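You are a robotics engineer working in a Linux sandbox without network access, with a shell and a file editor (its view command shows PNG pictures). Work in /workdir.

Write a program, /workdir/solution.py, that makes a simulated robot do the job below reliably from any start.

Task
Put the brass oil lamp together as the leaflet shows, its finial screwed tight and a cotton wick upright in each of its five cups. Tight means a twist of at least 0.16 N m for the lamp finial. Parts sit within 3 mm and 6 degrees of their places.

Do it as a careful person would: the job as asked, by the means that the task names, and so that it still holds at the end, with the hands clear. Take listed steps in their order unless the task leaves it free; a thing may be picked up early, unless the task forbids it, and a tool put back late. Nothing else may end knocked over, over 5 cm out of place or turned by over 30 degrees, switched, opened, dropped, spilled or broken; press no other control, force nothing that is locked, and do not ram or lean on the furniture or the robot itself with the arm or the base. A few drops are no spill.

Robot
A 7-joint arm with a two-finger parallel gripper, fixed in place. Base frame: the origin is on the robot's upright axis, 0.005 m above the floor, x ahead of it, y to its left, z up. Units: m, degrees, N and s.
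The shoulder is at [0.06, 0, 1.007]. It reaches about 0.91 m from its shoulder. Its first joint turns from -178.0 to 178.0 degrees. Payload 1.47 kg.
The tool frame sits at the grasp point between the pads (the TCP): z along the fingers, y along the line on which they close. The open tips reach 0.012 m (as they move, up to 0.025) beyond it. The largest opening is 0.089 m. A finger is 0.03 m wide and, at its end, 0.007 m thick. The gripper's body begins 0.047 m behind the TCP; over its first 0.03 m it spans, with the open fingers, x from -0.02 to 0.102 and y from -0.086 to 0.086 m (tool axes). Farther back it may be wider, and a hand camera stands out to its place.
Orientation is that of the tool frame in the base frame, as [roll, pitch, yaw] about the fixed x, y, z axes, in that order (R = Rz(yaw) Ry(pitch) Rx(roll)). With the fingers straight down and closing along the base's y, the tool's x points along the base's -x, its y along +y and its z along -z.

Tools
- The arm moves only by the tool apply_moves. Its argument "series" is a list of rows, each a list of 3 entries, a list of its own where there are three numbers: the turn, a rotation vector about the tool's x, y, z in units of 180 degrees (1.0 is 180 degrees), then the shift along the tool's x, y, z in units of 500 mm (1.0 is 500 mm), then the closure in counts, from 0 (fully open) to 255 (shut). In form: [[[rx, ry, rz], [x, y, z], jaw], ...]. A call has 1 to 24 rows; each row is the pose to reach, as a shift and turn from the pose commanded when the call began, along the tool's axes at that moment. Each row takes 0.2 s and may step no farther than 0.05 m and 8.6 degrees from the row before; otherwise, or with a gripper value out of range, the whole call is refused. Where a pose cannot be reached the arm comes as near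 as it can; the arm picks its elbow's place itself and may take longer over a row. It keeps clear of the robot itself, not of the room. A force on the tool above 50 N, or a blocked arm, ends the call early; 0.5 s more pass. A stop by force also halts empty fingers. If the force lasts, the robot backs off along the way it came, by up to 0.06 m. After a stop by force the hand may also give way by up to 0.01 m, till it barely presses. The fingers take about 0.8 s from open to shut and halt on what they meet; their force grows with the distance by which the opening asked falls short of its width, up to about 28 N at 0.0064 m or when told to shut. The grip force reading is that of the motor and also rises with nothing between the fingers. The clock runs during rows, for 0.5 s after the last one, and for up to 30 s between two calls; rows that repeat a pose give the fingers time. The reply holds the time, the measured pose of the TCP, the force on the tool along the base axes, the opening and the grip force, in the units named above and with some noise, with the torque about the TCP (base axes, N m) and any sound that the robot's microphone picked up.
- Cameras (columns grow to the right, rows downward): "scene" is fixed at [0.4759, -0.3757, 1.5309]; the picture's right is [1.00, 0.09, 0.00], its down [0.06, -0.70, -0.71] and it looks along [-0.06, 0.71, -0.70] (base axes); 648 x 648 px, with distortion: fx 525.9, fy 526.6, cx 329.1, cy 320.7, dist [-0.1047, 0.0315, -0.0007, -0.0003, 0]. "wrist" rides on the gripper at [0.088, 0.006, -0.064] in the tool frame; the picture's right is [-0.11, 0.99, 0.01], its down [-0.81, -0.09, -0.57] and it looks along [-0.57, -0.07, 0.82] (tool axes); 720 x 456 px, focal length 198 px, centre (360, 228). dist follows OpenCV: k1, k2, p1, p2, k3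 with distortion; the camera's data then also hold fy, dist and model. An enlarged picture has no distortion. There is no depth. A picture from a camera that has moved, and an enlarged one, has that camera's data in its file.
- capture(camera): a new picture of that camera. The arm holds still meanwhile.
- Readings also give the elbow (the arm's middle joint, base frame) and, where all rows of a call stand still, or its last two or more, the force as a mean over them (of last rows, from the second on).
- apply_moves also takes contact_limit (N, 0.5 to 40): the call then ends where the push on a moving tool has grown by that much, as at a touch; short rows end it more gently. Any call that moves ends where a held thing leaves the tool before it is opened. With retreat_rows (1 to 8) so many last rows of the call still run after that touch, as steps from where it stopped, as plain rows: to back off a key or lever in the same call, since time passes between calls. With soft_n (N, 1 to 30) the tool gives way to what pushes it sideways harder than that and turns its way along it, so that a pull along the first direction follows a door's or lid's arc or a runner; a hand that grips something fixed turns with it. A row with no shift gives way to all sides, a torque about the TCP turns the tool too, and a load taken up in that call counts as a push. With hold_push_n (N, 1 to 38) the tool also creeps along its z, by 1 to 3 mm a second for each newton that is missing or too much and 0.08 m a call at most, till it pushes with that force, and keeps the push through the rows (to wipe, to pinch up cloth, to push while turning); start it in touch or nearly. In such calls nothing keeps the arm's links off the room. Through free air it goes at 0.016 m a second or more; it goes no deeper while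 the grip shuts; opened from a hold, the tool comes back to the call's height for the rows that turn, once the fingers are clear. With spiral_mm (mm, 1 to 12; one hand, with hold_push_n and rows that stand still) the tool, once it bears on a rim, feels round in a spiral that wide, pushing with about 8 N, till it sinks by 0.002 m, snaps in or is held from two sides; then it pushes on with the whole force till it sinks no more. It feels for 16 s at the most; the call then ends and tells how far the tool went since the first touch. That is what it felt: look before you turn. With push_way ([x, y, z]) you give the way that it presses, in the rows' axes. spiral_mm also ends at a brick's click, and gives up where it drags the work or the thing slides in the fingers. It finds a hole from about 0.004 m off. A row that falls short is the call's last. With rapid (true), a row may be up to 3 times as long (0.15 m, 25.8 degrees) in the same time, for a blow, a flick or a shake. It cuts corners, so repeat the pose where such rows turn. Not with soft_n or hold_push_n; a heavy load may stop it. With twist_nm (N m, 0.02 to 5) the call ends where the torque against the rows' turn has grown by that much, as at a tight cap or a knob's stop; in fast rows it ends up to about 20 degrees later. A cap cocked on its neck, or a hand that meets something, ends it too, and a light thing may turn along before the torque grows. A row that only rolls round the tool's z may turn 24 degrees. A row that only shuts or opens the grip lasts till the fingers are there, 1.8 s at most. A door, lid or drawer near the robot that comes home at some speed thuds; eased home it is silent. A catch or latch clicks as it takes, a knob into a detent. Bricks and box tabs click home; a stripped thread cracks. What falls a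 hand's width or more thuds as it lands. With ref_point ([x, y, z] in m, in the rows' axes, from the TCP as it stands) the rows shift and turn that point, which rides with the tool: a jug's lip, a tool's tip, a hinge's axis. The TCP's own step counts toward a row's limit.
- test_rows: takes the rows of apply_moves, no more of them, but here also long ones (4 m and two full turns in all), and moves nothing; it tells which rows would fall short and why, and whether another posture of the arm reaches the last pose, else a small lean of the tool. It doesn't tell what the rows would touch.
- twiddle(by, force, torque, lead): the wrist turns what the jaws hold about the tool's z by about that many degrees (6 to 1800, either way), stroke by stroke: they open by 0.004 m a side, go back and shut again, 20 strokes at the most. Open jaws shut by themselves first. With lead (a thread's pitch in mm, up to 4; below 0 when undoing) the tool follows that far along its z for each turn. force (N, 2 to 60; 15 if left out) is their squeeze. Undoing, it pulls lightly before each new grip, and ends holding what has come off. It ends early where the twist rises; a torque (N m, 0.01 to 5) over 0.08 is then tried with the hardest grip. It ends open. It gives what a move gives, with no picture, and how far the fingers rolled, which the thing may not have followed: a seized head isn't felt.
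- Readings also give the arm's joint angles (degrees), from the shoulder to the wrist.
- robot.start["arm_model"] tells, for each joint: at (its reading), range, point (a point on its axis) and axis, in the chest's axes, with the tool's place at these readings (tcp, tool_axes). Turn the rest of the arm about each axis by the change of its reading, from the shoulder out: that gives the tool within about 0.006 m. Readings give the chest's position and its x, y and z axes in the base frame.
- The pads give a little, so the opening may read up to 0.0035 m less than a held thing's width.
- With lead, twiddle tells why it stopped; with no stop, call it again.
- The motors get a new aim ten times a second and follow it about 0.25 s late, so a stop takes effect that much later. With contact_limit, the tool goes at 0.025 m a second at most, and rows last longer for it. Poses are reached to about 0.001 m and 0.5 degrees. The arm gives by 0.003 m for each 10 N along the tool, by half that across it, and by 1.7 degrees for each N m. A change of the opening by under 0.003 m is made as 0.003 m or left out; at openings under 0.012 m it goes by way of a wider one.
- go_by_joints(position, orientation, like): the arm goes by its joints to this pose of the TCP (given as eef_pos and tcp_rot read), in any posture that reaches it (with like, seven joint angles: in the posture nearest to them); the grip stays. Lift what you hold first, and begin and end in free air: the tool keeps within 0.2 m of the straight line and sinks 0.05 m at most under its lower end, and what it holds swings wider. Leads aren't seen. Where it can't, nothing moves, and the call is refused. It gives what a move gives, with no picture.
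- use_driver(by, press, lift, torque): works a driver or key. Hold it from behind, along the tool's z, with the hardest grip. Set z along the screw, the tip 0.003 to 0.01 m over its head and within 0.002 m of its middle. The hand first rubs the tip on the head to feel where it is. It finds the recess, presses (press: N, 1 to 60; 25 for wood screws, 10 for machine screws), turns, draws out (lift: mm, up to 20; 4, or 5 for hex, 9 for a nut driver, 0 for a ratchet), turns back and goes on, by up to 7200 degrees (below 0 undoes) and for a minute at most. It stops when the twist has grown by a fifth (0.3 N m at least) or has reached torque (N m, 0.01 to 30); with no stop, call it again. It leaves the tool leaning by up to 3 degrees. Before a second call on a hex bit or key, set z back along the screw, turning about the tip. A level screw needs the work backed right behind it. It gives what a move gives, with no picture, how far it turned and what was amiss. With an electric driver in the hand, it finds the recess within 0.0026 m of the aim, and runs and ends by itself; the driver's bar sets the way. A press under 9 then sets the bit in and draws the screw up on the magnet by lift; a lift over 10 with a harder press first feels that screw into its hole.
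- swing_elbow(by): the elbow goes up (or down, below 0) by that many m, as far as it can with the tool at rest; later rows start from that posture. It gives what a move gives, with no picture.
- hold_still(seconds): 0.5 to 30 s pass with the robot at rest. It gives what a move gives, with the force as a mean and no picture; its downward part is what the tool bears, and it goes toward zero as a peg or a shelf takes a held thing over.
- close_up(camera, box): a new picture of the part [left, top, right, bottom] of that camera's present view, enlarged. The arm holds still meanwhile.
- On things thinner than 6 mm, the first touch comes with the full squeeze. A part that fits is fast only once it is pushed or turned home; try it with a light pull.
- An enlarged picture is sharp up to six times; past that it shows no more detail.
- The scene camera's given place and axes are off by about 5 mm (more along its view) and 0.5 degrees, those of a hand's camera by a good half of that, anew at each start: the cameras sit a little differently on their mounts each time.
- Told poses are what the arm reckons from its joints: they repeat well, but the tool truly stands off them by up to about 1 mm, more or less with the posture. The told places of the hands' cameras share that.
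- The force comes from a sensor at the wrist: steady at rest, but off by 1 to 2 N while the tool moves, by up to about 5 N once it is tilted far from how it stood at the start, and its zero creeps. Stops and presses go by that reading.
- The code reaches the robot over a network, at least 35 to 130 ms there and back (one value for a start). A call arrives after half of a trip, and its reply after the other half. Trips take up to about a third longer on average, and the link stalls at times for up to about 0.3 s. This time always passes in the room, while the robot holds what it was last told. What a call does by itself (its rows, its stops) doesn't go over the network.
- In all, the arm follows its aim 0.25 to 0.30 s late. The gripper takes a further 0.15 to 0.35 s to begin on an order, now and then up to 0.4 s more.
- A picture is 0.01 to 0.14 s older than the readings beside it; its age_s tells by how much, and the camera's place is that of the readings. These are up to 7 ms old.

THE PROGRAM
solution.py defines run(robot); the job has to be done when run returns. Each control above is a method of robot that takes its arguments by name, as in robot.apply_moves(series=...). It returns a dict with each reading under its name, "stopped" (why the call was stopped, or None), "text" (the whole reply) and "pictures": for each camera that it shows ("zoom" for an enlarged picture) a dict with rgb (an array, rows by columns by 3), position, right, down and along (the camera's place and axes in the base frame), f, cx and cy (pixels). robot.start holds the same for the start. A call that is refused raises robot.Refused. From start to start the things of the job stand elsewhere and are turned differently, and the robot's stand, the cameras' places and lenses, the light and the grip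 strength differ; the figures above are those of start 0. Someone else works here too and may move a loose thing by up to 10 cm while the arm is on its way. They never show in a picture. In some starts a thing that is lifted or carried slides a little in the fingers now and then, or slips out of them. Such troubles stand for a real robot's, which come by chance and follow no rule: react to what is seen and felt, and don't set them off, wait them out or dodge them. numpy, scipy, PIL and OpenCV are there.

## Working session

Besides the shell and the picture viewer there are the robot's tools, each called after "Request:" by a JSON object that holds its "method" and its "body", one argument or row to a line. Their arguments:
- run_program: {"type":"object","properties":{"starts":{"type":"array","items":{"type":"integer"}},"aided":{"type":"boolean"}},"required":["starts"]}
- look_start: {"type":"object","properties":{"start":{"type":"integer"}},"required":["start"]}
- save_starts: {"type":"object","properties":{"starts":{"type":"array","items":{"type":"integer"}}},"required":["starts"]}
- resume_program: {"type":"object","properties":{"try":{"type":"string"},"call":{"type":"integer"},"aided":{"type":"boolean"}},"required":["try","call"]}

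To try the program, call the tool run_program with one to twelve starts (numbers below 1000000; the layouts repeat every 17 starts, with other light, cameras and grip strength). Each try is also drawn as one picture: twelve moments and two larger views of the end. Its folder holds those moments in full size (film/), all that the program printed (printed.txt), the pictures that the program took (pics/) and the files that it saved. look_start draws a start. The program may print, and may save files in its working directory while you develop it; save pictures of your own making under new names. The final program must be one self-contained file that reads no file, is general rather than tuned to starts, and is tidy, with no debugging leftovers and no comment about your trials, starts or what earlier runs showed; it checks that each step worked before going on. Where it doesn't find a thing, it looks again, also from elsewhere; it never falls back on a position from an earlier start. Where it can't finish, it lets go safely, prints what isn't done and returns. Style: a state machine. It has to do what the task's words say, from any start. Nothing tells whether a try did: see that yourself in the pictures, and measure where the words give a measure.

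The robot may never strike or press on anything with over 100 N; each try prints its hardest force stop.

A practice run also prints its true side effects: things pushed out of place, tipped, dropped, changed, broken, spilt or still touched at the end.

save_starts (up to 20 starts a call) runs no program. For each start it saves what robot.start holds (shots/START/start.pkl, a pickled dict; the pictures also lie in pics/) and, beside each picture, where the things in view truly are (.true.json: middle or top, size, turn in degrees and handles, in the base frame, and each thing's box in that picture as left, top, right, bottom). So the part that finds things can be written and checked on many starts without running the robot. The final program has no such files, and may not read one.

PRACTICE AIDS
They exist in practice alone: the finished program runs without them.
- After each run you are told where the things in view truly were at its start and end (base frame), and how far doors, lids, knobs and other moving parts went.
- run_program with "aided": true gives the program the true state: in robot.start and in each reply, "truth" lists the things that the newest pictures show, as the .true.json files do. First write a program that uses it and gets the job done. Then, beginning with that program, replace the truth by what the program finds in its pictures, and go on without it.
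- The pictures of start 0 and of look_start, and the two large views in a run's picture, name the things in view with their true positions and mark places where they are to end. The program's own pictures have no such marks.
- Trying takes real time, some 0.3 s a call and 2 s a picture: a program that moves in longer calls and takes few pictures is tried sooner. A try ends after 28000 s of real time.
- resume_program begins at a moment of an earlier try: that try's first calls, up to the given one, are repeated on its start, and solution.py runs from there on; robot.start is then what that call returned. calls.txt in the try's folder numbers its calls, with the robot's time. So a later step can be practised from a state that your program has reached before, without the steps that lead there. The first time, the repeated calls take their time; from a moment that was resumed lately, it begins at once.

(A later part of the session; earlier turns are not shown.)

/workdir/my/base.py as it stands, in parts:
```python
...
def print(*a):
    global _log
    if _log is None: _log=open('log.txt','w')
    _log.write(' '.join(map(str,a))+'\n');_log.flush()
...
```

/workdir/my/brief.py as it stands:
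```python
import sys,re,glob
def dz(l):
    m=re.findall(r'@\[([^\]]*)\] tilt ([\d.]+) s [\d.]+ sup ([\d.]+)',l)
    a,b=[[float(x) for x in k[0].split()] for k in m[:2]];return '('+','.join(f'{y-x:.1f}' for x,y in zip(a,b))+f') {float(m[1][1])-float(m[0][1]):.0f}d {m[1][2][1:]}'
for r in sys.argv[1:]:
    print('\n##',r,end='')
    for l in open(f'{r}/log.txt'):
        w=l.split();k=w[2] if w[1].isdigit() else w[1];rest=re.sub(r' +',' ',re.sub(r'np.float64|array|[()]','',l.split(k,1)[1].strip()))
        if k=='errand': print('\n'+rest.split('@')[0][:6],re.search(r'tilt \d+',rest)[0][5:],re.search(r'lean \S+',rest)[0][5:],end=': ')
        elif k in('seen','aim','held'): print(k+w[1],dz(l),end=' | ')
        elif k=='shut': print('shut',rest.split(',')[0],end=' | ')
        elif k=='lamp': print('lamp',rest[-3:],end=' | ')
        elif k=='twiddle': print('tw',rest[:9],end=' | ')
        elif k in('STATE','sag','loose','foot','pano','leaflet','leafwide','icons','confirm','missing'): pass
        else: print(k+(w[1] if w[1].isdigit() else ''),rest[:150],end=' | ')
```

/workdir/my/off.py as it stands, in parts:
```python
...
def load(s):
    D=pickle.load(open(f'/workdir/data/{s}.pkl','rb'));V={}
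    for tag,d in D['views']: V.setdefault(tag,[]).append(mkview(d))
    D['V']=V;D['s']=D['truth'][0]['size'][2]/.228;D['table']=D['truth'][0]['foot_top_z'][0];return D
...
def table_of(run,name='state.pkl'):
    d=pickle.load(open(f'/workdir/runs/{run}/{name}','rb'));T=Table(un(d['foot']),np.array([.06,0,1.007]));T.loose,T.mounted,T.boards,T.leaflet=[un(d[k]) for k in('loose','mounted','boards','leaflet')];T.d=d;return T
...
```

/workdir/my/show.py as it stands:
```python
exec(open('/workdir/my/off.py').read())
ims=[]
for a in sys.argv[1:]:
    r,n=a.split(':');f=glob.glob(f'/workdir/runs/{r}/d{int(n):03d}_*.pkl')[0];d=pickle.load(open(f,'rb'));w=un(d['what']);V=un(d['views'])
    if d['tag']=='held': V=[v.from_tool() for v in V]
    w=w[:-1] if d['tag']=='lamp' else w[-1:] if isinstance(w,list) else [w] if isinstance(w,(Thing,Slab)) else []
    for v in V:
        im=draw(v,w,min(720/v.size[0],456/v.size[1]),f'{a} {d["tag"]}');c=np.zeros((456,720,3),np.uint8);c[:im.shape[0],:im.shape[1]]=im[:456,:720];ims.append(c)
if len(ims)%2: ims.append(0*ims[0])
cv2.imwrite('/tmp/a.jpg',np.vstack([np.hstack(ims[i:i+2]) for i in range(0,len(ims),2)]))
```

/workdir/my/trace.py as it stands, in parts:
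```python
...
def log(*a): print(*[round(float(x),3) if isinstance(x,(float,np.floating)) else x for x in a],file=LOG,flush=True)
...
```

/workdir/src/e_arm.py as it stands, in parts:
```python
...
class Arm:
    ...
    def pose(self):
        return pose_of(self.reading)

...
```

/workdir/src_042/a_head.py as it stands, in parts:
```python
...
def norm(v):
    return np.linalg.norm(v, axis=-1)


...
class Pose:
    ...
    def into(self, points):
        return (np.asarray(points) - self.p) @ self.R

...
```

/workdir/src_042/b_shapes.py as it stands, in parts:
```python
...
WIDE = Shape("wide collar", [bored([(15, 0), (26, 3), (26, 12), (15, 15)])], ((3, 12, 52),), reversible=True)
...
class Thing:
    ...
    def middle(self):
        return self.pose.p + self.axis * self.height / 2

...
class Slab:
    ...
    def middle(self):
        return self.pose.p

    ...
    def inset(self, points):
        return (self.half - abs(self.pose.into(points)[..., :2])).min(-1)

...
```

Request:
{"method": "run_program", "body": {
  "starts": [77,78,79,80,81,82,83,84,85,86,87,89]
}}

```text
start 77: the program ran to its end; ended at 933 s after 598 calls; force stops 0; side effects: none; picture: runs/043_start77/film.png
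truly, at the start (base frame, m): lamp foot middle [0.339, 0.352, 0.862], turned 110.0 degrees; lamp bell middle [0.371, 0.624, 0.769], turned -141.0 degrees; wide lamp collar middle [0.252, 0.546, 0.759], turned -60.0 degrees; lamp vase middle [0.291, 0.602, 0.78], turned -161.0 degrees; narrow lamp collar middle [0.327, 0.719, 0.759], turned 31.0 degrees; lamp neck middle [0.111, 0.58, 0.767], turned 128.0 degrees; lamp oil dish middle [0.568, 0.215, 0.77], turned -168.0 degrees; cotton wick middle [0.505, 0.292, 0.755], turned 141.0 degrees; cotton wick middle [0.479, 0.149, 0.766], turned 30.0 degrees; cotton wick middle [0.561, 0.046, 0.766], turned -66.0 degrees; cotton wick middle [0.678, 0.242, 0.766], turned -102.0 degrees; cotton wick middle [0.582, 0.066, 0.766], turned -174.0 degrees; lamp finial middle [0.204, 0.687, 0.766], turned 65.0 degrees; lamp stem board middle [0.248, 0.587, 0.745], turned -61.0 degrees
truly, at the end (base frame, m): lamp foot middle [0.338, 0.352, 0.862], turned 110.0 degrees; lamp bell middle [0.339, 0.352, 0.79], turned -147.0 degrees; wide lamp collar middle [0.338, 0.352, 0.817], turned -115.0 degrees; lamp vase middle [0.338, 0.351, 0.854], turned 175.0 degrees; narrow lamp collar middle [0.339, 0.352, 0.892], turned 31.0 degrees; lamp neck middle [0.338, 0.352, 0.916], turned 80.0 degrees; lamp oil dish middle [0.342, 0.347, 0.952], turned -144.0 degrees; cotton wick middle [0.375, 0.301, 0.963], turned 147.0 degrees; cotton wick middle [0.28, 0.37, 0.963], turned 20.0 degrees; cotton wick middle [0.338, 0.413, 0.963], turned -16.0 degrees; cotton wick middle [0.396, 0.37, 0.963], turned -71.0 degrees; cotton wick middle [0.302, 0.301, 0.963], turned -132.0 degrees; lamp finial middle [0.338, 0.352, 0.999], turned 84.0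 degrees; lamp wick board middle [0.561, 0.157, 0.745], turned -58.0 degrees
The lamp is put together.

start 78: the program ran to its end; ended at 911 s after 602 calls; force stops 0; side effects: none; picture: runs/043_start78/film.png
truly, at the start (base frame, m): lamp foot middle [0.411, 0.002, 0.863], turned 146.0 degrees; lamp bell middle [0.582, 0.341, 0.777], turned -126.0 degrees; wide lamp collar middle [0.357, 0.209, 0.767], turned -17.0 degrees; lamp vase middle [0.531, 0.257, 0.787], turned 87.0 degrees; narrow lamp collar middle [0.426, 0.196, 0.767], turned -164.0 degrees; lamp neck middle [0.456, 0.245, 0.775], turned 110.0 degrees; lamp oil dish middle [0.484, -0.249, 0.778], turned -81.0 degrees; cotton wick middle [0.356, -0.138, 0.774], turned 51.0 degrees; cotton wick middle [0.567, -0.154, 0.774], turned 99.0 degrees; cotton wick middle [0.5, -0.349, 0.774], turned -26.0 degrees; cotton wick middle [0.322, -0.293, 0.774], turned 118.0 degrees; cotton wick middle [0.348, -0.345, 0.774], turned 61.0 degrees; lamp finial middle [0.407, 0.392, 0.774], turned 38.0 degrees; lamp stem board middle [0.499, 0.286, 0.753], turned -93.0 degrees
truly, at the end (base frame, m): lamp foot middle [0.411, 0.002, 0.863], turned 146.0 degrees; lamp bell middle [0.411, 0.002, 0.795], turned -174.0 degrees; wide lamp collar middle [0.411, 0.002, 0.82], turned -120.0 degrees; lamp vase middle [0.41, 0.003, 0.855], turned 51.0 degrees; narrow lamp collar middle [0.411, 0.002, 0.89], turned 166.0 degrees; lamp neck middle [0.411, 0.002, 0.913], turned 79.0 degrees; lamp oil dish middle [0.416, 0.0, 0.946], turned -114.0 degrees; cotton wick middle [0.356, -0.009, 0.957], turned 26.0 degrees; cotton wick middle [0.464, -0.02, 0.957], turned 111.0 degrees; cotton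 wick middle [0.384, 0.052, 0.957], turned -33.0 degrees; cotton wick middle [0.405, -0.055, 0.957], turned 81.0 degrees; cotton wick middle [0.45, 0.045, 0.957], turned 143.0 degrees; lamp finial middle [0.411, 0.002, 0.99], turned 2.0 degrees; lamp stem board middle [0.499, 0.286, 0.753], turned -93.0 degrees
The lamp is put together.

start 79: the program ran to its end; ended at 933 s after 678 calls; force stops 0; side effects: none; picture: runs/043_start79/film.png
truly, at the start (base frame, m): lamp foot middle [0.425, -0.127, 0.844], turned -117.0 degrees; lamp bell middle [0.43, 0.259, 0.765], turned 120.0 degrees; wide lamp collar middle [0.278, 0.174, 0.75], turned 76.0 degrees; lamp vase middle [0.51, 0.195, 0.775], turned -173.0 degrees; narrow lamp collar middle [0.558, 0.074, 0.756], turned 108.0 degrees; lamp neck middle [0.354, 0.187, 0.763], turned 143.0 degrees; lamp oil dish middle [0.506, -0.474, 0.766], turned 178.0 degrees; cotton wick middle [0.398, -0.279, 0.762], turned -105.0 degrees; cotton wick middle [0.554, -0.314, 0.762], turned -87.0 degrees; cotton wick middle [0.394, -0.387, 0.762], turned 173.0 degrees; cotton wick middle [0.261, -0.353, 0.762], turned -143.0 degrees; cotton wick middle [0.312, -0.456, 0.762], turned 8.0 degrees; lamp finial middle [0.338, 0.121, 0.762], turned 111.0 degrees; oil lamp leaflet middle [0.716, -0.121, 0.861], turned -107.0 degrees; lamp stem board middle [0.449, 0.154, 0.742], turned -92.0 degrees; lamp wick board middle [0.406, -0.376, 0.742], turned -107.0 degrees
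truly, at the end (base frame, m): lamp foot middle [0.426, -0.127, 0.844], turned -118.0 degrees; lamp bell middle [0.426, -0.126, 0.781], turned 65.0 degrees; wide lamp collar middle [0.426, -0.127, 0.804], turned 33.0 degrees; lamp vase middle [0.426, -0.127, 0.837], turned 149.0 degrees; narrow lamp collar middle [0.426, -0.126, 0.87], turned 84.0 degrees; lamp neck middle [0.426, -0.126, 0.891], turned 88.0 degrees; lamp oil dish middle [0.422, -0.13, 0.923], turned 133.0 degrees; cotton wick middle [0.38, -0.101, 0.932], turned -75.0 degrees; cotton wick middle [0.388, -0.162, 0.932], turned -102.0 degrees; cotton wick middle [0.437, -0.076, 0.932], turned 130.0 degrees; cotton wick middle [0.45, -0.177, 0.932], turned -136.0 degrees; cotton wick middle [0.481, -0.121, 0.932], turned 69.0 degrees; lamp finial middle [0.426, -0.127, 0.964], turned 106.0 degrees; lamp wick board middle [0.406, -0.376, 0.742], turned -107.0 degrees
The lamp is put together.

start 80: the program ran to its end; ended at 925 s after 662 calls; force stops 0; side effects: none; picture: runs/043_start80/film.png
truly, at the start (base frame, m): lamp foot middle [0.331, 0.276, 0.864], turned -19.0 degrees; lamp bell middle [0.246, 0.604, 0.775], turned 156.0 degrees; wide lamp collar middle [0.171, 0.585, 0.765], turned -130.0 degrees; lamp vase middle [0.354, 0.48, 0.786], turned 151.0 degrees; narrow lamp collar middle [0.07, 0.551, 0.765], turned -114.0 degrees; lamp neck middle [0.079, 0.412, 0.773], turned -151.0 degrees; lamp oil dish middle [0.588, 0.151, 0.776], turned -37.0 degrees; cotton wick middle [0.511, 0.231, 0.772], turned -146.0 degrees; cotton wick middle [0.496, -0.075, 0.772], turned -110.0 degrees; cotton wick middle [0.504, 0.049, 0.772], turned 150.0 degrees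; cotton wick middle [0.402, 0.061, 0.772], turned -131.0 degrees; cotton wick middle [0.519, 0.008, 0.772], turned -98.0 degrees; lamp finial middle [0.063, 0.516, 0.772], turned 34.0 degrees; lamp wick board middle [0.543, 0.099, 0.752], turned -45.0 degrees
truly, at the end (base frame, m): lamp foot middle [0.331, 0.276, 0.864], turned -19.0 degrees; lamp bell middle [0.331, 0.276, 0.795], turned 114.0 degrees; wide lamp collar middle [0.332, 0.276, 0.82], turned -163.0 degrees; lamp vase middle [0.331, 0.276, 0.857], turned 139.0 degrees; narrow lamp collar middle [0.331, 0.276, 0.893], turned 149.0 degrees; lamp neck middle [0.332, 0.276, 0.916], turned 121.0 degrees; lamp oil dish middle [0.332, 0.281, 0.951], turned -7.0 degrees; cotton wick middle [0.291, 0.232, 0.961], turned -126.0 degrees; cotton wick middle [0.339, 0.334, 0.961], turned -36.0 degrees; cotton wick middle [0.389, 0.287, 0.961], turned 173.0 degrees; cotton wick middle [0.36, 0.224, 0.961], turned 164.0 degrees; cotton wick middle [0.277, 0.3, 0.961], turned -50.0 degrees; lamp finial middle [0.331, 0.276, 0.996], turned 137.0 degrees; lamp stem board middle [0.195, 0.497, 0.752], turned -61.0 degrees
Setback: a part slipped out of the fingers.
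The lamp is put together.

start 81: the program ran to its end; ended at 1035 s after 721 calls; force stops 0; side effects: none; picture: runs/043_start81/film.png
truly, at the start (base frame, m): lamp foot middle [0.431, 0.458, 0.863], turned -85.0 degrees; lamp bell middle [0.097, 0.531, 0.771], turned -140.0 degrees; wide lamp collar middle [0.167, 0.592, 0.766], turned -31.0 degrees; lamp vase middle [0.218, 0.484, 0.787], turned 23.0 degrees; narrow lamp collar middle [0.322, 0.647, 0.766], turned -160.0 degrees; lamp neck middle [0.312, 0.757, 0.774], turned 122.0 degrees; lamp oil dish middle [0.66, 0.298, 0.777], turned -6.0 degrees; cotton wick middle [0.484, 0.252, 0.761], turned -165.0 degrees; cotton wick middle [0.582, 0.212, 0.773], turned -139.0 degrees; cotton wick middle [0.62, 0.116, 0.773], turned 23.0 degrees; cotton wick middle [0.456, 0.172, 0.773], turned 179.0 degrees; cotton wick middle [0.692, 0.164, 0.773], turned 77.0 degrees; lamp finial middle [0.25, 0.765, 0.773], turned 50.0 degrees; lamp stem board middle [0.258, 0.608, 0.752], turned -43.0 degrees
truly, at the end (base frame, m): lamp foot middle [0.432, 0.458, 0.863], turned -85.0 degrees; lamp bell middle [0.431, 0.458, 0.794], turned 164.0 degrees; wide lamp collar middle [0.432, 0.459, 0.819], turned -61.0 degrees; lamp vase middle [0.431, 0.459, 0.855], turned -4.0 degrees; narrow lamp collar middle [0.431, 0.459, 0.891], turned 163.0 degrees; lamp neck middle [0.432, 0.458, 0.914], turned -141.0 degrees; lamp oil dish middle [0.43, 0.464, 0.948], turned 18.0 degrees; cotton wick middle [0.479, 0.424, 0.958], turned -168.0 degrees; cotton wick middle [0.479, 0.494, 0.958], turned -110.0 degrees; cotton wick middle [0.414, 0.515, 0.958], turned 57.0 degrees; cotton wick middle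 [0.414, 0.404, 0.958], turned -156.0 degrees; cotton wick middle [0.374, 0.46, 0.958], turned 77.0 degrees; lamp finial middle [0.432, 0.458, 0.993], turned 90.0 degrees; lamp stem board middle [0.258, 0.608, 0.752], turned -43.0 degrees
Setback: a part slipped out of the fingers.
Setback: the fingers missed the wick.
The lamp is put together.

start 82: the program ran to its end; ended at 991 s after 644 calls; force stops 0; side effects: none; picture: runs/043_start82/film.png
truly, at the start (base frame, m): lamp foot middle [0.414, -0.064, 0.851], turned 80.0 degrees; lamp bell middle [0.562, 0.333, 0.762], turned 108.0 degrees; wide lamp collar middle [0.322, 0.176, 0.745], turned 163.0 degrees; lamp vase middle [0.512, 0.198, 0.773], turned -162.0 degrees; narrow lamp collar middle [0.465, 0.322, 0.752], turned -165.0 degrees; lamp neck middle [0.397, 0.242, 0.76], turned -97.0 degrees; lamp oil dish middle [0.475, -0.348, 0.763], turned 117.0 degrees; cotton wick middle [0.526, -0.193, 0.748], turned -164.0 degrees; cotton wick middle [0.302, -0.246, 0.76], turned -28.0 degrees; cotton wick middle [0.406, -0.46, 0.76], turned 49.0 degrees; cotton wick middle [0.306, -0.355, 0.76], turned -52.0 degrees; cotton wick middle [0.33, -0.456, 0.76], turned -125.0 degrees; lamp finial middle [0.661, 0.285, 0.745], turned 48.0 degrees; lamp wick board middle [0.428, -0.365, 0.739], turned -90.0 degrees
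truly, at the end (base frame, m): lamp foot middle [0.414, -0.064, 0.851], turned 80.0 degrees; lamp bell middle [0.414, -0.064, 0.782], turned 54.0 degrees; wide lamp collar middle [0.413, -0.063, 0.807], turned 133.0 degrees; lamp vase middle [0.414, -0.064, 0.843], turned 162.0 degrees; narrow lamp collar middle [0.414, -0.063, 0.879], turned 135.0 degrees; lamp neck middle [0.413, -0.064, 0.902], turned -169.0 degrees; lamp oil dish middle [0.409, -0.065, 0.936], turned 108.0 degrees; cotton wick middle [0.47, -0.082, 0.947], turned -140.0 degrees; cotton wick middle [0.415, -0.123, 0.947], turned -65.0 degrees; cotton wick middle [0.449, -0.016, 0.947], turned 140.0 degrees; cotton wick middle [0.359, -0.082, 0.947], turned -1.0 degrees; cotton wick middle [0.381, -0.017, 0.947], turned -95.0 degrees; lamp finial middle [0.414, -0.064, 0.981], turned -103.0 degrees; lamp stem board middle [0.486, 0.212, 0.739], turned -91.0 degrees
Setback: the wick isn't where it was.
The lamp is put together.

start 83: the program ran to its end; ended at 935 s after 639 calls; force stops 0; side effects: none; picture: runs/043_start83/film.png
truly, at the start (base frame, m): lamp foot middle [0.425, 0.041, 0.843], turned 113.0 degrees; lamp bell middle [0.446, 0.256, 0.762], turned -5.0 degrees; wide lamp collar middle [0.269, 0.238, 0.745], turned -36.0 degrees; lamp vase middle [0.548, 0.268, 0.772], turned 108.0 degrees; narrow lamp collar middle [0.427, 0.425, 0.753], turned 132.0 degrees; lamp neck middle [0.424, 0.336, 0.76], turned 6.0 degrees; lamp oil dish middle [0.592, -0.187, 0.763], turned -15.0 degrees; cotton wick middle [0.459, -0.098, 0.76], turned 110.0 degrees; cotton wick middle [0.279, -0.116, 0.748], turned -124.0 degrees; cotton wick middle [0.375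, -0.266, 0.76], turned -43.0 degrees; cotton wick middle [0.329, -0.154, 0.76], turned 109.0 degrees; cotton wick middle [0.504, -0.274, 0.76], turned 13.0 degrees; lamp finial middle [0.261, 0.379, 0.751], turned 138.0 degrees; lamp wick board middle [0.456, -0.202, 0.74], turned -86.0 degrees
truly, at the end (base frame, m): lamp foot middle [0.425, 0.041, 0.843], turned 113.0 degrees; lamp bell middle [0.425, 0.041, 0.779], turned -106.0 degrees; wide lamp collar middle [0.425, 0.04, 0.802], turned -40.0 degrees; lamp vase middle [0.425, 0.041, 0.836], turned 82.0 degrees; narrow lamp collar middle [0.425, 0.041, 0.869], turned 90.0 degrees; lamp neck middle [0.426, 0.041, 0.891], turned -22.0 degrees; lamp oil dish middle [0.421, 0.042, 0.922], turned 65.0 degrees; cotton wick middle [0.377, 0.063, 0.932], turned 135.0 degrees; cotton wick middle [0.479, 0.05, 0.932], turned -87.0 degrees; cotton wick middle [0.432, 0.094, 0.932], turned 63.0 degrees; cotton wick middle [0.452, -0.009, 0.932], turned 85.0 degrees; cotton wick middle [0.388, 0.0, 0.932], turned 71.0 degrees; lamp finial middle [0.425, 0.041, 0.965], turned -71.0 degrees; lamp stem board middle [0.423, 0.336, 0.74], turned -82.0 degrees; oil lamp leaflet middle [0.709, 0.141, 0.861], turned -85.0 degrees
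Setback: the fingers missed the wick.
The lamp is put together.

start 84: the program ran to its end; ended at 1457 s after 1297 calls; force stops 0; side effects: none; picture: runs/043_start84/film.png
truly, at the start (base frame, m): lamp foot middle [0.42, 0.361, 0.837], turned -92.0 degrees; lamp bell middle [0.229, 0.629, 0.759], turned -85.0 degrees; wide lamp collar middle [0.263, 0.732, 0.75], turned 42.0 degrees; lamp vase middle [0.074, 0.505, 0.768], turned 170.0 degrees; narrow lamp collar middle [0.095, 0.59, 0.75], turned 50.0 degrees; lamp neck middle [0.165, 0.433, 0.757], turned 156.0 degrees; lamp oil dish middle [0.672, 0.279, 0.76], turned 137.0 degrees; cotton wick middle [0.53, 0.264, 0.756], turned 118.0 degrees; cotton wick middle [0.613, 0.038, 0.756], turned -133.0 degrees; cotton wick middle [0.662, 0.085, 0.756], turned 39.0 degrees; cotton wick middle [0.487, 0.207, 0.756], turned 119.0 degrees; cotton wick middle [0.748, 0.196, 0.756], turned -55.0 degrees; lamp finial middle [0.251, 0.423, 0.749], turned -44.0 degrees; lamp stem board middle [0.215, 0.57, 0.737], turned -45.0 degrees
truly, at the end (base frame, m): lamp foot middle [0.42, 0.362, 0.837], turned -92.0 degrees; lamp bell middle [0.42, 0.362, 0.774], turned -80.0 degrees; wide lamp collar middle [0.419, 0.362, 0.797], turned -18.0 degrees; lamp vase middle [0.42, 0.362, 0.83], turned 104.0 degrees; narrow lamp collar middle [0.42, 0.362, 0.862], turned -4.0 degrees; lamp oil dish middle [0.418, 0.358, 0.914], turned 156.0 degrees; cotton wick middle [0.369, 0.368, 0.924], turned 75.0 degrees; cotton wick middle [0.41, 0.415, 0.924], turned -62.0 degrees; cotton wick middle [0.466, 0.39, 0.924], turned 64.0 degrees; cotton wick middle [0.399, 0.315, 0.924], turned 163.0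 degrees; cotton wick middle [0.46, 0.328, 0.924], turned -71.0 degrees; lamp finial middle [0.42, 0.362, 0.955], turned 177.0 degrees; lamp stem board middle [0.215, 0.57, 0.737], turned -45.0 degrees
Setback: the wide collar isn't where it was.
Setback: the wide collar isn't to be seen.
Setback: the wide collar isn't where it was.
Setback: the wide collar isn't to be seen.
Setback: the wide collar doesn't go down the rod.
The lamp is put together.

start 85: the program ran to its end; ended at 1101 s after 756 calls; force stops 0; side effects: none; picture: runs/043_start85/film.png
truly, at the start (base frame, m): lamp foot middle [0.334, 0.377, 0.858], turned 128.0 degrees; lamp bell middle [0.202, 0.754, 0.764], turned 105.0 degrees; wide lamp collar middle [0.038, 0.526, 0.754], turned 144.0 degrees; lamp vase middle [0.215, 0.605, 0.776], turned -37.0 degrees; narrow lamp collar middle [0.121, 0.606, 0.754], turned 122.0 degrees; lamp neck middle [0.088, 0.68, 0.762], turned 131.0 degrees; lamp oil dish middle [0.701, 0.243, 0.765], turned -22.0 degrees; cotton wick middle [0.459, 0.191, 0.762], turned 155.0 degrees; cotton wick middle [0.356, 0.177, 0.75], turned -58.0 degrees; cotton wick middle [0.599, 0.097, 0.762], turned 81.0 degrees; cotton wick middle [0.489, 0.029, 0.75], turned 115.0 degrees; cotton wick middle [0.494, 0.08, 0.762], turned 155.0 degrees; lamp finial middle [0.145, 0.439, 0.755], turned -76.0 degrees; lamp stem board middle [0.141, 0.59, 0.74], turned -57.0 degrees; oil lamp leaflet middle [0.554, 0.575, 0.862], turned -44.0 degrees
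truly, at the end (base frame, m): lamp foot middle [0.334, 0.377, 0.858], turned 128.0 degrees; lamp bell middle [0.334, 0.377, 0.785], turned 13.0 degrees; wide lamp collar middle [0.335, 0.377, 0.812], turned 72.0 degrees; lamp vase middle [0.334, 0.377, 0.85], turned -61.0 degrees; narrow lamp collar middle [0.334, 0.376, 0.887], turned 74.0 degrees; lamp neck middle [0.334, 0.376, 0.912], turned 91.0 degrees; lamp oil dish middle [0.334, 0.383, 0.947], turned 6.0 degrees; cotton wick middle [0.304, 0.323, 0.958], turned -179.0 degrees; cotton wick middle [0.377, 0.33, 0.958], turned -70.0 degrees; cotton wick middle [0.391, 0.402, 0.958], turned 118.0 degrees; cotton wick middle [0.275, 0.39, 0.958], turned -140.0 degrees; cotton wick middle [0.328, 0.437, 0.958], turned -134.0 degrees; lamp finial middle [0.334, 0.377, 0.995], turned -124.0 degrees; lamp wick board middle [0.569, 0.173, 0.74], turned -43.0 degrees
Setback: a part slipped out of the fingers.
Setback: the finial doesn't go onto the rod.
Setback: the finial doesn't go onto the rod.
The lamp is put together.

start 86: the program ran to its end; ended at 2104 s after 1941 calls; force stops 0; side effects: none; picture: runs/043_start86/film.png
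truly, at the start (base frame, m): lamp foot middle [0.346, 0.354, 0.853], turned 43.0 degrees; lamp bell middle [0.157, 0.659, 0.766], turned 75.0 degrees; wide lamp collar middle [0.107, 0.401, 0.756], turned -131.0 degrees; lamp vase middle [0.23, 0.555, 0.777], turned 11.0 degrees; narrow lamp collar middle [0.154, 0.543, 0.756], turned -178.0 degrees; lamp neck middle [0.171, 0.418, 0.764], turned -47.0 degrees; lamp oil dish middle [0.605, 0.265, 0.767], turned -10.0 degrees; cotton wick middle [0.494, 0.297, 0.763], turned 100.0 degrees; cotton wick middle [0.496, 0.09, 0.763], turned 82.0 degrees; cotton wick middle [0.563, 0.128, 0.763], turned 35.0 degrees; cotton wick middle [0.444, 0.153, 0.763], turned -91.0 degrees; cotton wick middle [0.547, 0.168, 0.763], turned -95.0 degrees; lamp finial middle [0.009, 0.585, 0.763], turned 126.0 degrees; lamp wick board middle [0.561, 0.204, 0.742], turned -38.0 degrees
truly, at the end (base frame, m): lamp foot middle [0.346, 0.354, 0.853], turned 43.0 degrees; lamp bell middle [0.347, 0.354, 0.784], turned 100.0 degrees; wide lamp collar middle [0.346, 0.354, 0.809], turned -155.0 degrees; lamp vase middle [0.346, 0.354, 0.845], turned -13.0 degrees; narrow lamp collar middle [0.346, 0.355, 0.881], turned 152.0 degrees; lamp neck middle [0.346, 0.354, 0.904], turned -89.0 degrees; lamp oil dish middle [0.345, 0.36, 0.938], turned 12.0 degrees; cotton wick middle [0.289, 0.361, 0.949], turned 94.0 degrees; cotton wick middle [0.397, 0.385, 0.949], turned 120.0 degrees; cotton wick middle [0.391, 0.315, 0.949], turned 64.0 degrees; cotton wick middle [0.334, 0.413, 0.949], turned -23.0 degrees; cotton wick middle [0.322, 0.303, 0.949], turned -66.0 degrees; lamp finial middle [0.346, 0.354, 0.984], turned 29.0 degrees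; lamp stem board middle [0.158, 0.575, 0.742], turned -46.0 degrees
Setback: the wide collar isn't where it was.
Setback: the wide collar isn't to be seen.
Setback: the fingers missed the wide collar.
Setback: the wide collar isn't where it was.
Setback: the wide collar isn't to be seen.
Setback: the wide collar isn't where it was.
Setback: the wide collar isn't to be seen.
Setback: the wide collar isn't where it was.
Setback: the wide collar isn't to be seen.
The lamp is put together.

start 87: the program ran to its end; ended at 1006 s after 677 calls; force stops 0; side effects: none; picture: runs/043_start87/film.png
truly, at the start (base frame, m): lamp foot middle [0.491, 0.051, 0.847], turned -136.0 degrees; lamp bell middle [0.579, 0.328, 0.769], turned -169.0 degrees; wide lamp collar middle [0.305, 0.263, 0.761], turned -169.0 degrees; lamp vase middle [0.365, 0.221, 0.779], turned -171.0 degrees; narrow lamp collar middle [0.27, 0.347, 0.749], turned -174.0 degrees; lamp neck middle [0.524, 0.419, 0.768], turned -13.0 degrees; lamp oil dish middle [0.531, -0.175, 0.77], turned -4.0 degrees; cotton wick middle [0.359, -0.085, 0.755], turned -46.0 degrees; cotton wick middle [0.343, -0.229, 0.767], turned -44.0 degrees; cotton wick middle [0.444, -0.283, 0.767], turned 168.0 degrees; cotton wick middle [0.302, -0.107, 0.748], turned -166.0 degrees; cotton wick middle [0.517, -0.286, 0.767], turned 30.0 degrees; lamp finial middle [0.404, 0.398, 0.767], turned -133.0 degrees; lamp stem board middle [0.443, 0.304, 0.748], turned -89.0 degrees
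truly, at the end (base frame, m): lamp foot middle [0.492, 0.051, 0.847], turned -136.0 degrees; lamp bell middle [0.491, 0.051, 0.785], turned -115.0 degrees; wide lamp collar middle [0.491, 0.052, 0.808], turned 143.0 degrees; lamp vase middle [0.492, 0.051, 0.84], turned 159.0 degrees; narrow lamp collar middle [0.492, 0.052, 0.873], turned 131.0 degrees; lamp neck middle [0.492, 0.051, 0.894], turned -25.0 degrees; lamp oil dish middle [0.487, 0.052, 0.924], turned 72.0 degrees; cotton wick middle [0.491, 0.104, 0.934], turned 109.0 degrees; cotton wick middle [0.442, 0.067, 0.934], turned -3.0 degrees; cotton wick middle [0.542, 0.067, 0.934], turned -133.0 degrees; cotton wick middle [0.523, 0.008, 0.934], turned 129.0 degrees; cotton wick middle [0.461, 0.009, 0.934], turned 115.0 degrees; lamp finial middle [0.492, 0.051, 0.965], turned 168.0 degrees; lamp wick board middle [0.471, -0.222, 0.748], turned -81.0 degrees; oil lamp leaflet middle [0.751, 0.018, 0.869], turned -92.0 degrees
The lamp is put together.

start 89: the program ran to its end; ended at 1053 s after 737 calls; force stops 0; side effects: none; picture: runs/043_start89/film.png
truly, at the start (base frame, m): lamp foot middle [0.458, 0.007, 0.843], turned 64.0 degrees; lamp bell middle [0.495, 0.417, 0.764], turned 64.0 degrees; wide lamp collar middle [0.464, 0.262, 0.755], turned 121.0 degrees; lamp vase middle [0.401, 0.364, 0.774], turned 96.0 degrees; narrow lamp collar middle [0.617, 0.356, 0.755], turned 60.0 degrees; lamp neck middle [0.391, 0.422, 0.762], turned 35.0 degrees; lamp oil dish middle [0.475, -0.186, 0.765], turned 177.0 degrees; cotton wick middle [0.443, -0.11, 0.762], turned -39.0 degrees; cotton wick middle [0.247, -0.091, 0.743], turned 84.0 degrees; cotton wick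 middle [0.335, -0.277, 0.762], turned 17.0 degrees; cotton wick middle [0.284, -0.16, 0.762], turned 160.0 degrees; cotton wick middle [0.372, -0.255, 0.762], turned 151.0 degrees; lamp finial middle [0.309, 0.273, 0.762], turned -145.0 degrees; lamp stem board middle [0.469, 0.32, 0.742], turned -87.0 degrees; oil lamp leaflet middle [0.752, 0.045, 0.862], turned -86.0 degrees
truly, at the end (base frame, m): lamp foot middle [0.458, 0.007, 0.843], turned 64.0 degrees; lamp bell middle [0.459, 0.007, 0.78], turned -38.0 degrees; wide lamp collar middle [0.459, 0.006, 0.803], turned 109.0 degrees; lamp vase middle [0.459, 0.006, 0.836], turned 36.0 degrees; narrow lamp collar middle [0.458, 0.007, 0.869], turned 24.0 degrees; lamp neck middle [0.459, 0.007, 0.89], turned -19.0 degrees; lamp oil dish middle [0.457, 0.002, 0.921], turned 156.0 degrees; cotton wick middle [0.436, -0.044, 0.931], turned -74.0 degrees; cotton wick middle [0.506, 0.034, 0.931], turned -122.0 degrees; cotton wick middle [0.449, 0.058, 0.931], turned 7.0 degrees; cotton wick middle [0.499, -0.03, 0.931], turned 160.0 degrees; cotton wick middle [0.407, 0.012, 0.931], turned 161.0 degrees; lamp finial middle [0.458, 0.007, 0.963], turned -117.0 degrees; lamp wick board middle [0.409, -0.219, 0.742], turned -96.0 degrees
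Setback: the fingers missed the wick.
The lamp is put together.
```

```bash
cd /workdir && python3 my/brief.py runs/043_start84 runs/043_start86 | grep -E "^##|^wide" | cut -c1-600; echo;  python3 my/brief.py runs/043_start85 | grep -E "^##|^finial" | cut -c1-1100; grep -h "errand wide" runs/043_start8[46]/log.txt | cut -c1-130
```

```text
## runs/043_start84
wide c 0 -40: seen14 (3.2,0.7,0.2) 0d .37 | SETBACK the wide collar isn't where it was | lamp .75 | lamp .75 | SETBACK the wide collar isn't to be seen | lamp .75 | 
wide c 0 -40: seen29 (-1.4,2.0,0.2) 0d .40 | SETBACK the wide collar isn't where it was | lamp .76 | lamp .76 | SETBACK the wide collar isn't to be seen | lamp .76 | 
wide c 0 -40: seen44 (1.7,0.4,0.3) 0d .46 | shut -0.8 | aim45 (-0.5,-0.7,0.4) 0d .71 | held46 (-0.8,-0.2,-1.8) 0d .66 | stop 14.0, 9.3, [-0.08, -0.02, 1.76] | stop 14.0, 9.3, [-0.41, -0.23, 1.66] | stop 14.0, 9.5, [-0.17, 0.16, 1.81] | SETBACK the wide collar doesn't go down the rod | aim47 (-0.4,-0.7,0.2) 0d .70 | held48 (0.2,-0.1,-0.4) 0d .67 | stop 14.0, 8.1, [ 2.3 , -1.51, -0.59] | stop 14.0, 5.4, [ 1.35, -2.13, -0.27] | stop 7.0, 2.3, [ 2.19, -0.91, 1.57] | lamp .70 | 
## runs/043_start86
wide c 0 -50: seen14 (3.7,-0.5,0.3) 0d .35 | SETBACK the wide collar isn't where it was | lamp .76 | lamp .76 | SETBACK the wide collar isn't to be seen | lamp .77 | 
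wide c 11 -50: seen27 (1.0,3.2,0.1) 0d .25 | shut -52.0 | SETBACK the fingers missed the wide collar | lamp .76 | 
wide c 0 -40: seen32 (-1.3,-1.3,0.2) 0d .41 | SETBACK the wide collar isn't where it was | lamp .76 | lamp .77 | refused [ 86., -9., 3., 116., 0., 53., -0.], [116., -8., 0., 116., 0., 53., -0.] | SETBACK the wide collar isn't to be seen | lamp .76 | 
wide c 0 -50: seen46 (3.4,-1.7,0.2) 0d .33 | SETBACK the wide collar isn't where it was | lamp .76 | lamp .77 | refused [ 86., -8., 4., 115., 1., 53., -0.], [116., 2., 0., 101., 0., 63., -0.] | SETBACK the wide collar isn't to be seen | lamp .77 | 
wide c 0 -40: seen60 (-2.5,-0.9,0.2) 0d .37 | SETBACK the wide collar isn't where it was | lamp .76 | lamp .76 | refused [ 87., -17., 3., 127., 1., 46., -0.], [115., 11., 0., 87., 0., 72., -0.] | SETBACK the wide collar isn't to be seen | lamp .77 | 
wide c 0 -40: seen74 (0.5,-0.4,-0.1) 0d .96 | shut -0.4 | aim75 (0.6,-0.7,0.3) 0d .84 | held76 (0.0,-0.0,0.3) -0d .78 | stop 7.0, 2.3, [-0.07, -0.04, 0.96] | lamp .70 | 

## runs/043_start85
finial 76 40: seen37 (-0.5,0.2,0.1) 0d .70 | shut 0.1 | aim38 (-0.1,0.0,0.0) 0d .69 | held39 (0.1,-0.1,0.0) 6d .64 | stop 12.0, 10.1, [-0.22, 0.16, 1.77] | stop 12.0, 10.0, [-0.13, -0.08, 1.8 ] | perch -2.018 | SETBACK the finial doesn't go onto the rod | aim40 (-0.3,0.0,0.1) 0d .70 | held41 (0.0,0.0,-0.1) 0d .64 | stop 12.0, 9.7, [-0.07, 0.06, 1.34] | stop 12.0, 9.8, [0.22, 0.42, 1.49] | stop 12.0, 9.8, [0.05, 0.22, 1.39] | perch -1.771 | SETBACK the finial doesn't go onto the rod | held42 (0.1,-0.2,0.0) -0d .62 | lamp .64 | 
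finial 76 40: seen45 (0.2,0.4,0.3) 0d .73 | shut 0.6 | aim46 (-0.2,0.1,0.0) 0d .69 | held47 (-0.1,-0.3,0.1) 1d .63 | stop 12.0, 3.6, [-0.22, -0.38, -0.78] | stop 12.0, 3.7, [0.4 , 2.28, 0.92] | stop 12.0, 3.7, [0.61, 2.1 , 1.13] | stop 12.0, 3.5, [0.12, 0.08, 1.09] | perch 4.529 | lamp .61 | finial49 finial@[ 334.2 376.9 1004. ] tilt 0.5 s 1.079 sup 0.66 | tw None, 'ti | tw None, 'ti | tw 'the twis | lamp .60 | 
[206s]  errand wide collar@[264.4 732.9 746.4] tilt 0.0 s 0.931 sup 0.88 lean -40 at [16.49  0.   24.68] w 48.4 cost 1.7 1.3 1.3 t
[678s]  errand wide collar@[264.4 732.9 746.9] tilt 0.0 s 0.931 sup 0.88 lean -40 at [18.49  0.   27.18] w 48.4 cost 2.6 1.0 1.3 t
[1119s]  errand wide collar@[264.7 732.6 747.8] tilt 0.0 s 0.931 sup 0.88 lean -40 at [16.49  0.   24.68] w 48.4 cost 1.7 2.4 1.3 
[229s]  errand wide collar@[106.6 401.7 752.6] tilt 0.0 s 1.031 sup 0.85 lean -50 at [19.92  0.   24.97] w 53.6 cost 2.1 0.7 0.8 t
[693s]  errand wide collar@[ 779.2 -142.   746. ] tilt 11.1 s 1.031 sup 0.37 lean -50 at [17.92  0.   22.97] w 53.6 cost 1.6 0.7 1
[833s]  errand wide collar@[106.6 401.6 753.7] tilt 0.0 s 1.031 sup 0.85 lean -40 at [16.97  0.   23.93] w 53.6 cost 1.6 1.0 1.3 t
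[1296s]  errand wide collar@[106.8 402.1 752.6] tilt 0.0 s 1.031 sup 0.85 lean -50 at [19.92  0.   24.97] w 53.6 cost 2.1 0.8 0.9 
[1681s]  errand wide collar@[106.7 401.9 752.6] tilt 0.0 s 1.031 sup 0.84 lean -40 at [18.97  0.   26.43] w 53.6 cost 2.2 0.7 1.1 
[2033s]  errand wide collar@[106.8 402.  756.7] tilt 0.0 s 1.031 sup 0.85 lean -40 at [16.97  0.   23.93] w 53.6 cost 1.6 0.8 1.3 
```

```bash
cd /workdir && grep -h "errand narr" runs/043_start8[46]/log.txt | cut -c1-100; python3 my/show.py 043_start84:14 043_start84:44 043_start86:14 043_start86:32 043_start86:27 043_start86:74
```

```text
[1266s]  errand narrow collar@[ 96.3 590.6 749.2] tilt 0.0 s 0.931 sup 0.74 lean -50 at [17.35  0.  
[2141s]  errand narrow collar@[153.6 543.9 755.2] tilt 0.0 s 1.031 sup 0.82 lean -40 at [16.97  0.  
```

View /tmp/a.jpg

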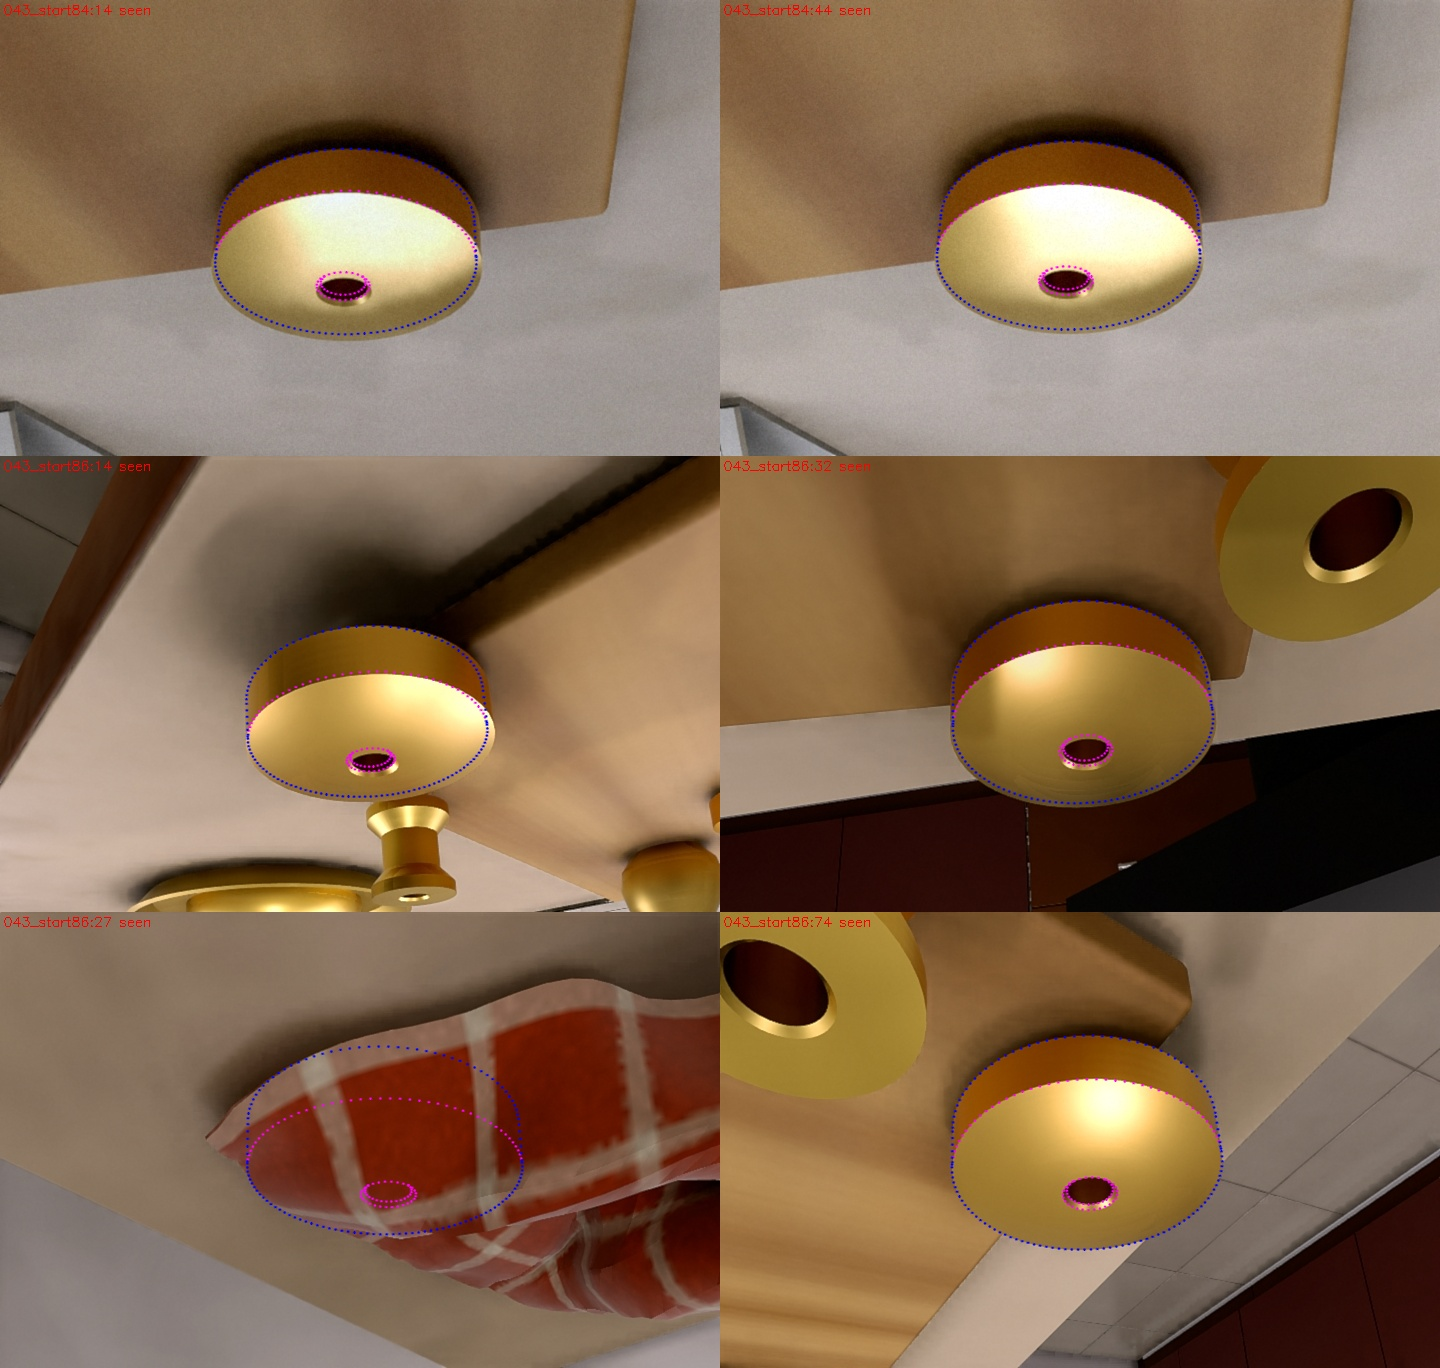

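```bash
cd /workdir && python3 - <<'E'
import re,glob
rows=[]
for f in sorted(glob.glob('/workdir/runs/0[34]*/log.txt')):
    L=open(f).read().split('\n')
    for i,l in enumerate(L):
        w=l.split()
        if len(w)>2 and w[2]=='seen':
            s=re.findall(r'sup ([\d.]+)',l);nxt=' '.join(L[i+1:i+3])
            ok='shut' in nxt and 'SETBACK' not in nxt
            rows.append((float(s[1]),float(s[0]),w[3][:6],ok,f.split('/')[-2]+':'+w[1],'' if ok else nxt.split('SETBACK')[-1][:30]))
print(len(rows))
for r in sorted(rows):
    if r[0]<.52: print(*r)
E
cat > my/t42.py <<'E'
__name__='x';exec(open('/workdir/my/sim.py').read())
for r in('043_start84','043_start86','042_start69'):
    T=table_of(r,'state0.pkl');u=[x for x in T.loose if x.shape is WIDE][0]
    print(r,[(round(b.inset(u.middle)*1000,1),round(b.middle[2]*1000,1),b.half*1000) for b in T.boards],u.pose.p[2]*1000)
E
python3 my/t42.py
```

```text
702
0.03 0.83 wick@[ False 037_start59:45  the wick isn't where it was [
0.1 0.85 wick@[ False 043_start82:44  the wick isn't where it was [
0.19 0.37 wick@[ False 032_start42:84  the wick isn't where it was [
0.24 0.42 wick@[ False 032_start42:113  the fingers missed the wick
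0.25 0.37 wide False 043_start86:27  the fingers missed the wide c
0.25 0.62 finial False 037_start52:35  the finial isn't where it was
0.28 0.38 wick@[ False 032_start42:131  the fingers missed the wick
0.3 0.43 wick@[ False 032_start42:75  the fingers missed the wick
0.32 0.5 wick@[ True 031_start6:40 
0.33 0.85 wide False 043_start86:46  the wide collar isn't where i
0.35 0.85 wide False 043_start86:14  the wide collar isn't where i
0.37 0.84 wide False 043_start86:60  the wide collar isn't where i
0.37 0.88 wide False 043_start84:14  the wide collar isn't where i
0.39 0.49 wick@[ True 037_start58:50 
0.39 0.55 wick@[ True 042_start76:40 
0.4 0.51 wick@[ True 042_start70:52 
0.4 0.88 wide False 043_start84:29  the wide collar isn't where i
0.41 0.85 wide False 043_start86:32  the wide collar isn't where i
0.44 0.43 wick@[ True 043_start85:67 
0.45 0.65 finial False 042_start69:10  the fingers missed the finial
0.46 0.88 wide True 043_start84:44 
0.47 0.48 wick@[ True 043_start85:63 
0.47 0.61 finial True 037_start52:38 
0.47 0.7 oil True 043_start79:30 
0.48 0.49 wick@[ True 031_start6:56 
0.48 0.52 wick@[ True 037_start59:41 
0.48 0.64 finial True 043_start79:38 
043_start84 [(np.float64(-514.2), np.float64(742.2), array([125.6 , 156.87])), (np.float64(-21.3), np.float64(742.2), array([125.48, 142.22]))] 739.4364222192919
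043_start86 [(np.float64(-356.7), np.float64(747.5), array([123.41, 158.64])), (np.float64(-19.8), np.float64(747.5), array([123.38, 148.15]))] 744.9007805356015
042_start69 [(np.float64(-356.1), np.float64(747.4), array([123.21, 158.37])), (np.float64(-58.6), np.float64(747.4), array([123.23, 145.99]))] 748.8289454662798
```

```bash
cd /workdir && cat > my/t42.py <<'E'
__name__='x';exec(open('/workdir/my/sim.py').read())
import json
TB={}
for f in glob.glob('shots/*/pics/*.true.json')+glob.glob('shots/*/*.true.json'):
    s=int(f.split('/')[1])%17;d=json.load(open(f));d=d if isinstance(d,list) else d.get('things',d)
    for t in d:
        if 'board' in t['name']: TB.setdefault(s,{})[t['name']]=t
pickle.dump(TB,open('data/boards.pkl','wb'))
print(TB[1])
for r in sorted(os.listdir('runs')):
    if r[:3] not in('040','042','043') or r=='040_start56': continue
    T=table_of(r,'state0.pkl');s=int(r.split('start')[1])%17;o=[]
    for n,t in TB[s].items():
        c=np.array(t['centre']);b=min(T.boards,key=lambda b:norm(b.middle-c))
        e=b.pose.into(c)[:2]*1000;h=(b.half-np.sort(t['size'][:2])/2)*1000
        if (abs(e)+abs(h)).max()>5: o.append((n[5:9],e.round(),h.round(),round(b.support,2)))
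    if o: print(r,s,*o)
print({s:[np.round(np.array(t['size'])*1000).tolist() for t in TB[s].values()] for s in sorted(TB)})
E
python3 my/t42.py
```

```text
{'lamp wick board': {'name': 'lamp wick board', 'centre': [0.561, 0.204, 0.742], 'size': [0.247, 0.317, 0.013], 'yaw': -38.0, 'tilt': 0, 'foot_top_z': [0.736, 0.748], 'box': [321, 182, 539, 350]}, 'lamp stem board': {'name': 'lamp stem board', 'centre': [0.158, 0.575, 0.742], 'size': [0.247, 0.317, 0.013], 'yaw': -46.0, 'tilt': 0, 'foot_top_z': [0.736, 0.748], 'box': [116, 249, 334, 373]}}
040_start62 11 ('wick', array([ -1., -10.]), array([ -0., -10.]), 0.77)
042_start69 1 ('stem', array([ 1., 46.]), array([ -0., -13.]), 0.58)
043_start84 16 ('stem', array([  0., -13.]), array([ -0., -15.]), 0.71)
043_start86 1 ('stem', array([-1., 10.]), array([ -0., -10.]), 0.73)
{0: [[247.0, 293.0, 11.0], [247.0, 293.0, 11.0]], 1: [[247.0, 317.0, 13.0], [247.0, 317.0, 13.0]], 2: [[231.0, 280.0, 12.0], [231.0, 280.0, 12.0]], 3: [[251.0, 292.0, 13.0]], 4: [[233.0, 314.0, 12.0], [233.0, 314.0, 12.0]], 5: [[247.0, 293.0, 12.0]], 6: [[240.0, 304.0, 12.0], [240.0, 304.0, 12.0]], 7: [[230.0, 311.0, 12.0]], 8: [[251.0, 291.0, 13.0], [251.0, 291.0, 13.0]], 9: [[223.0, 314.0, 11.0], [223.0, 314.0, 11.0]], 10: [[245.0, 314.0, 12.0]], 11: [[230.0, 314.0, 13.0], [230.0, 314.0, 13.0]], 12: [[251.0, 314.0, 12.0], [251.0, 314.0, 12.0]], 13: [[251.0, 294.0, 12.0], [251.0, 294.0, 12.0]], 14: [[258.0, 281.0, 11.0], [258.0, 281.0, 11.0]], 15: [[239.0, 284.0, 12.0], [239.0, 284.0, 12.0]], 16: [[251.0, 314.0, 12.0]]}
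```

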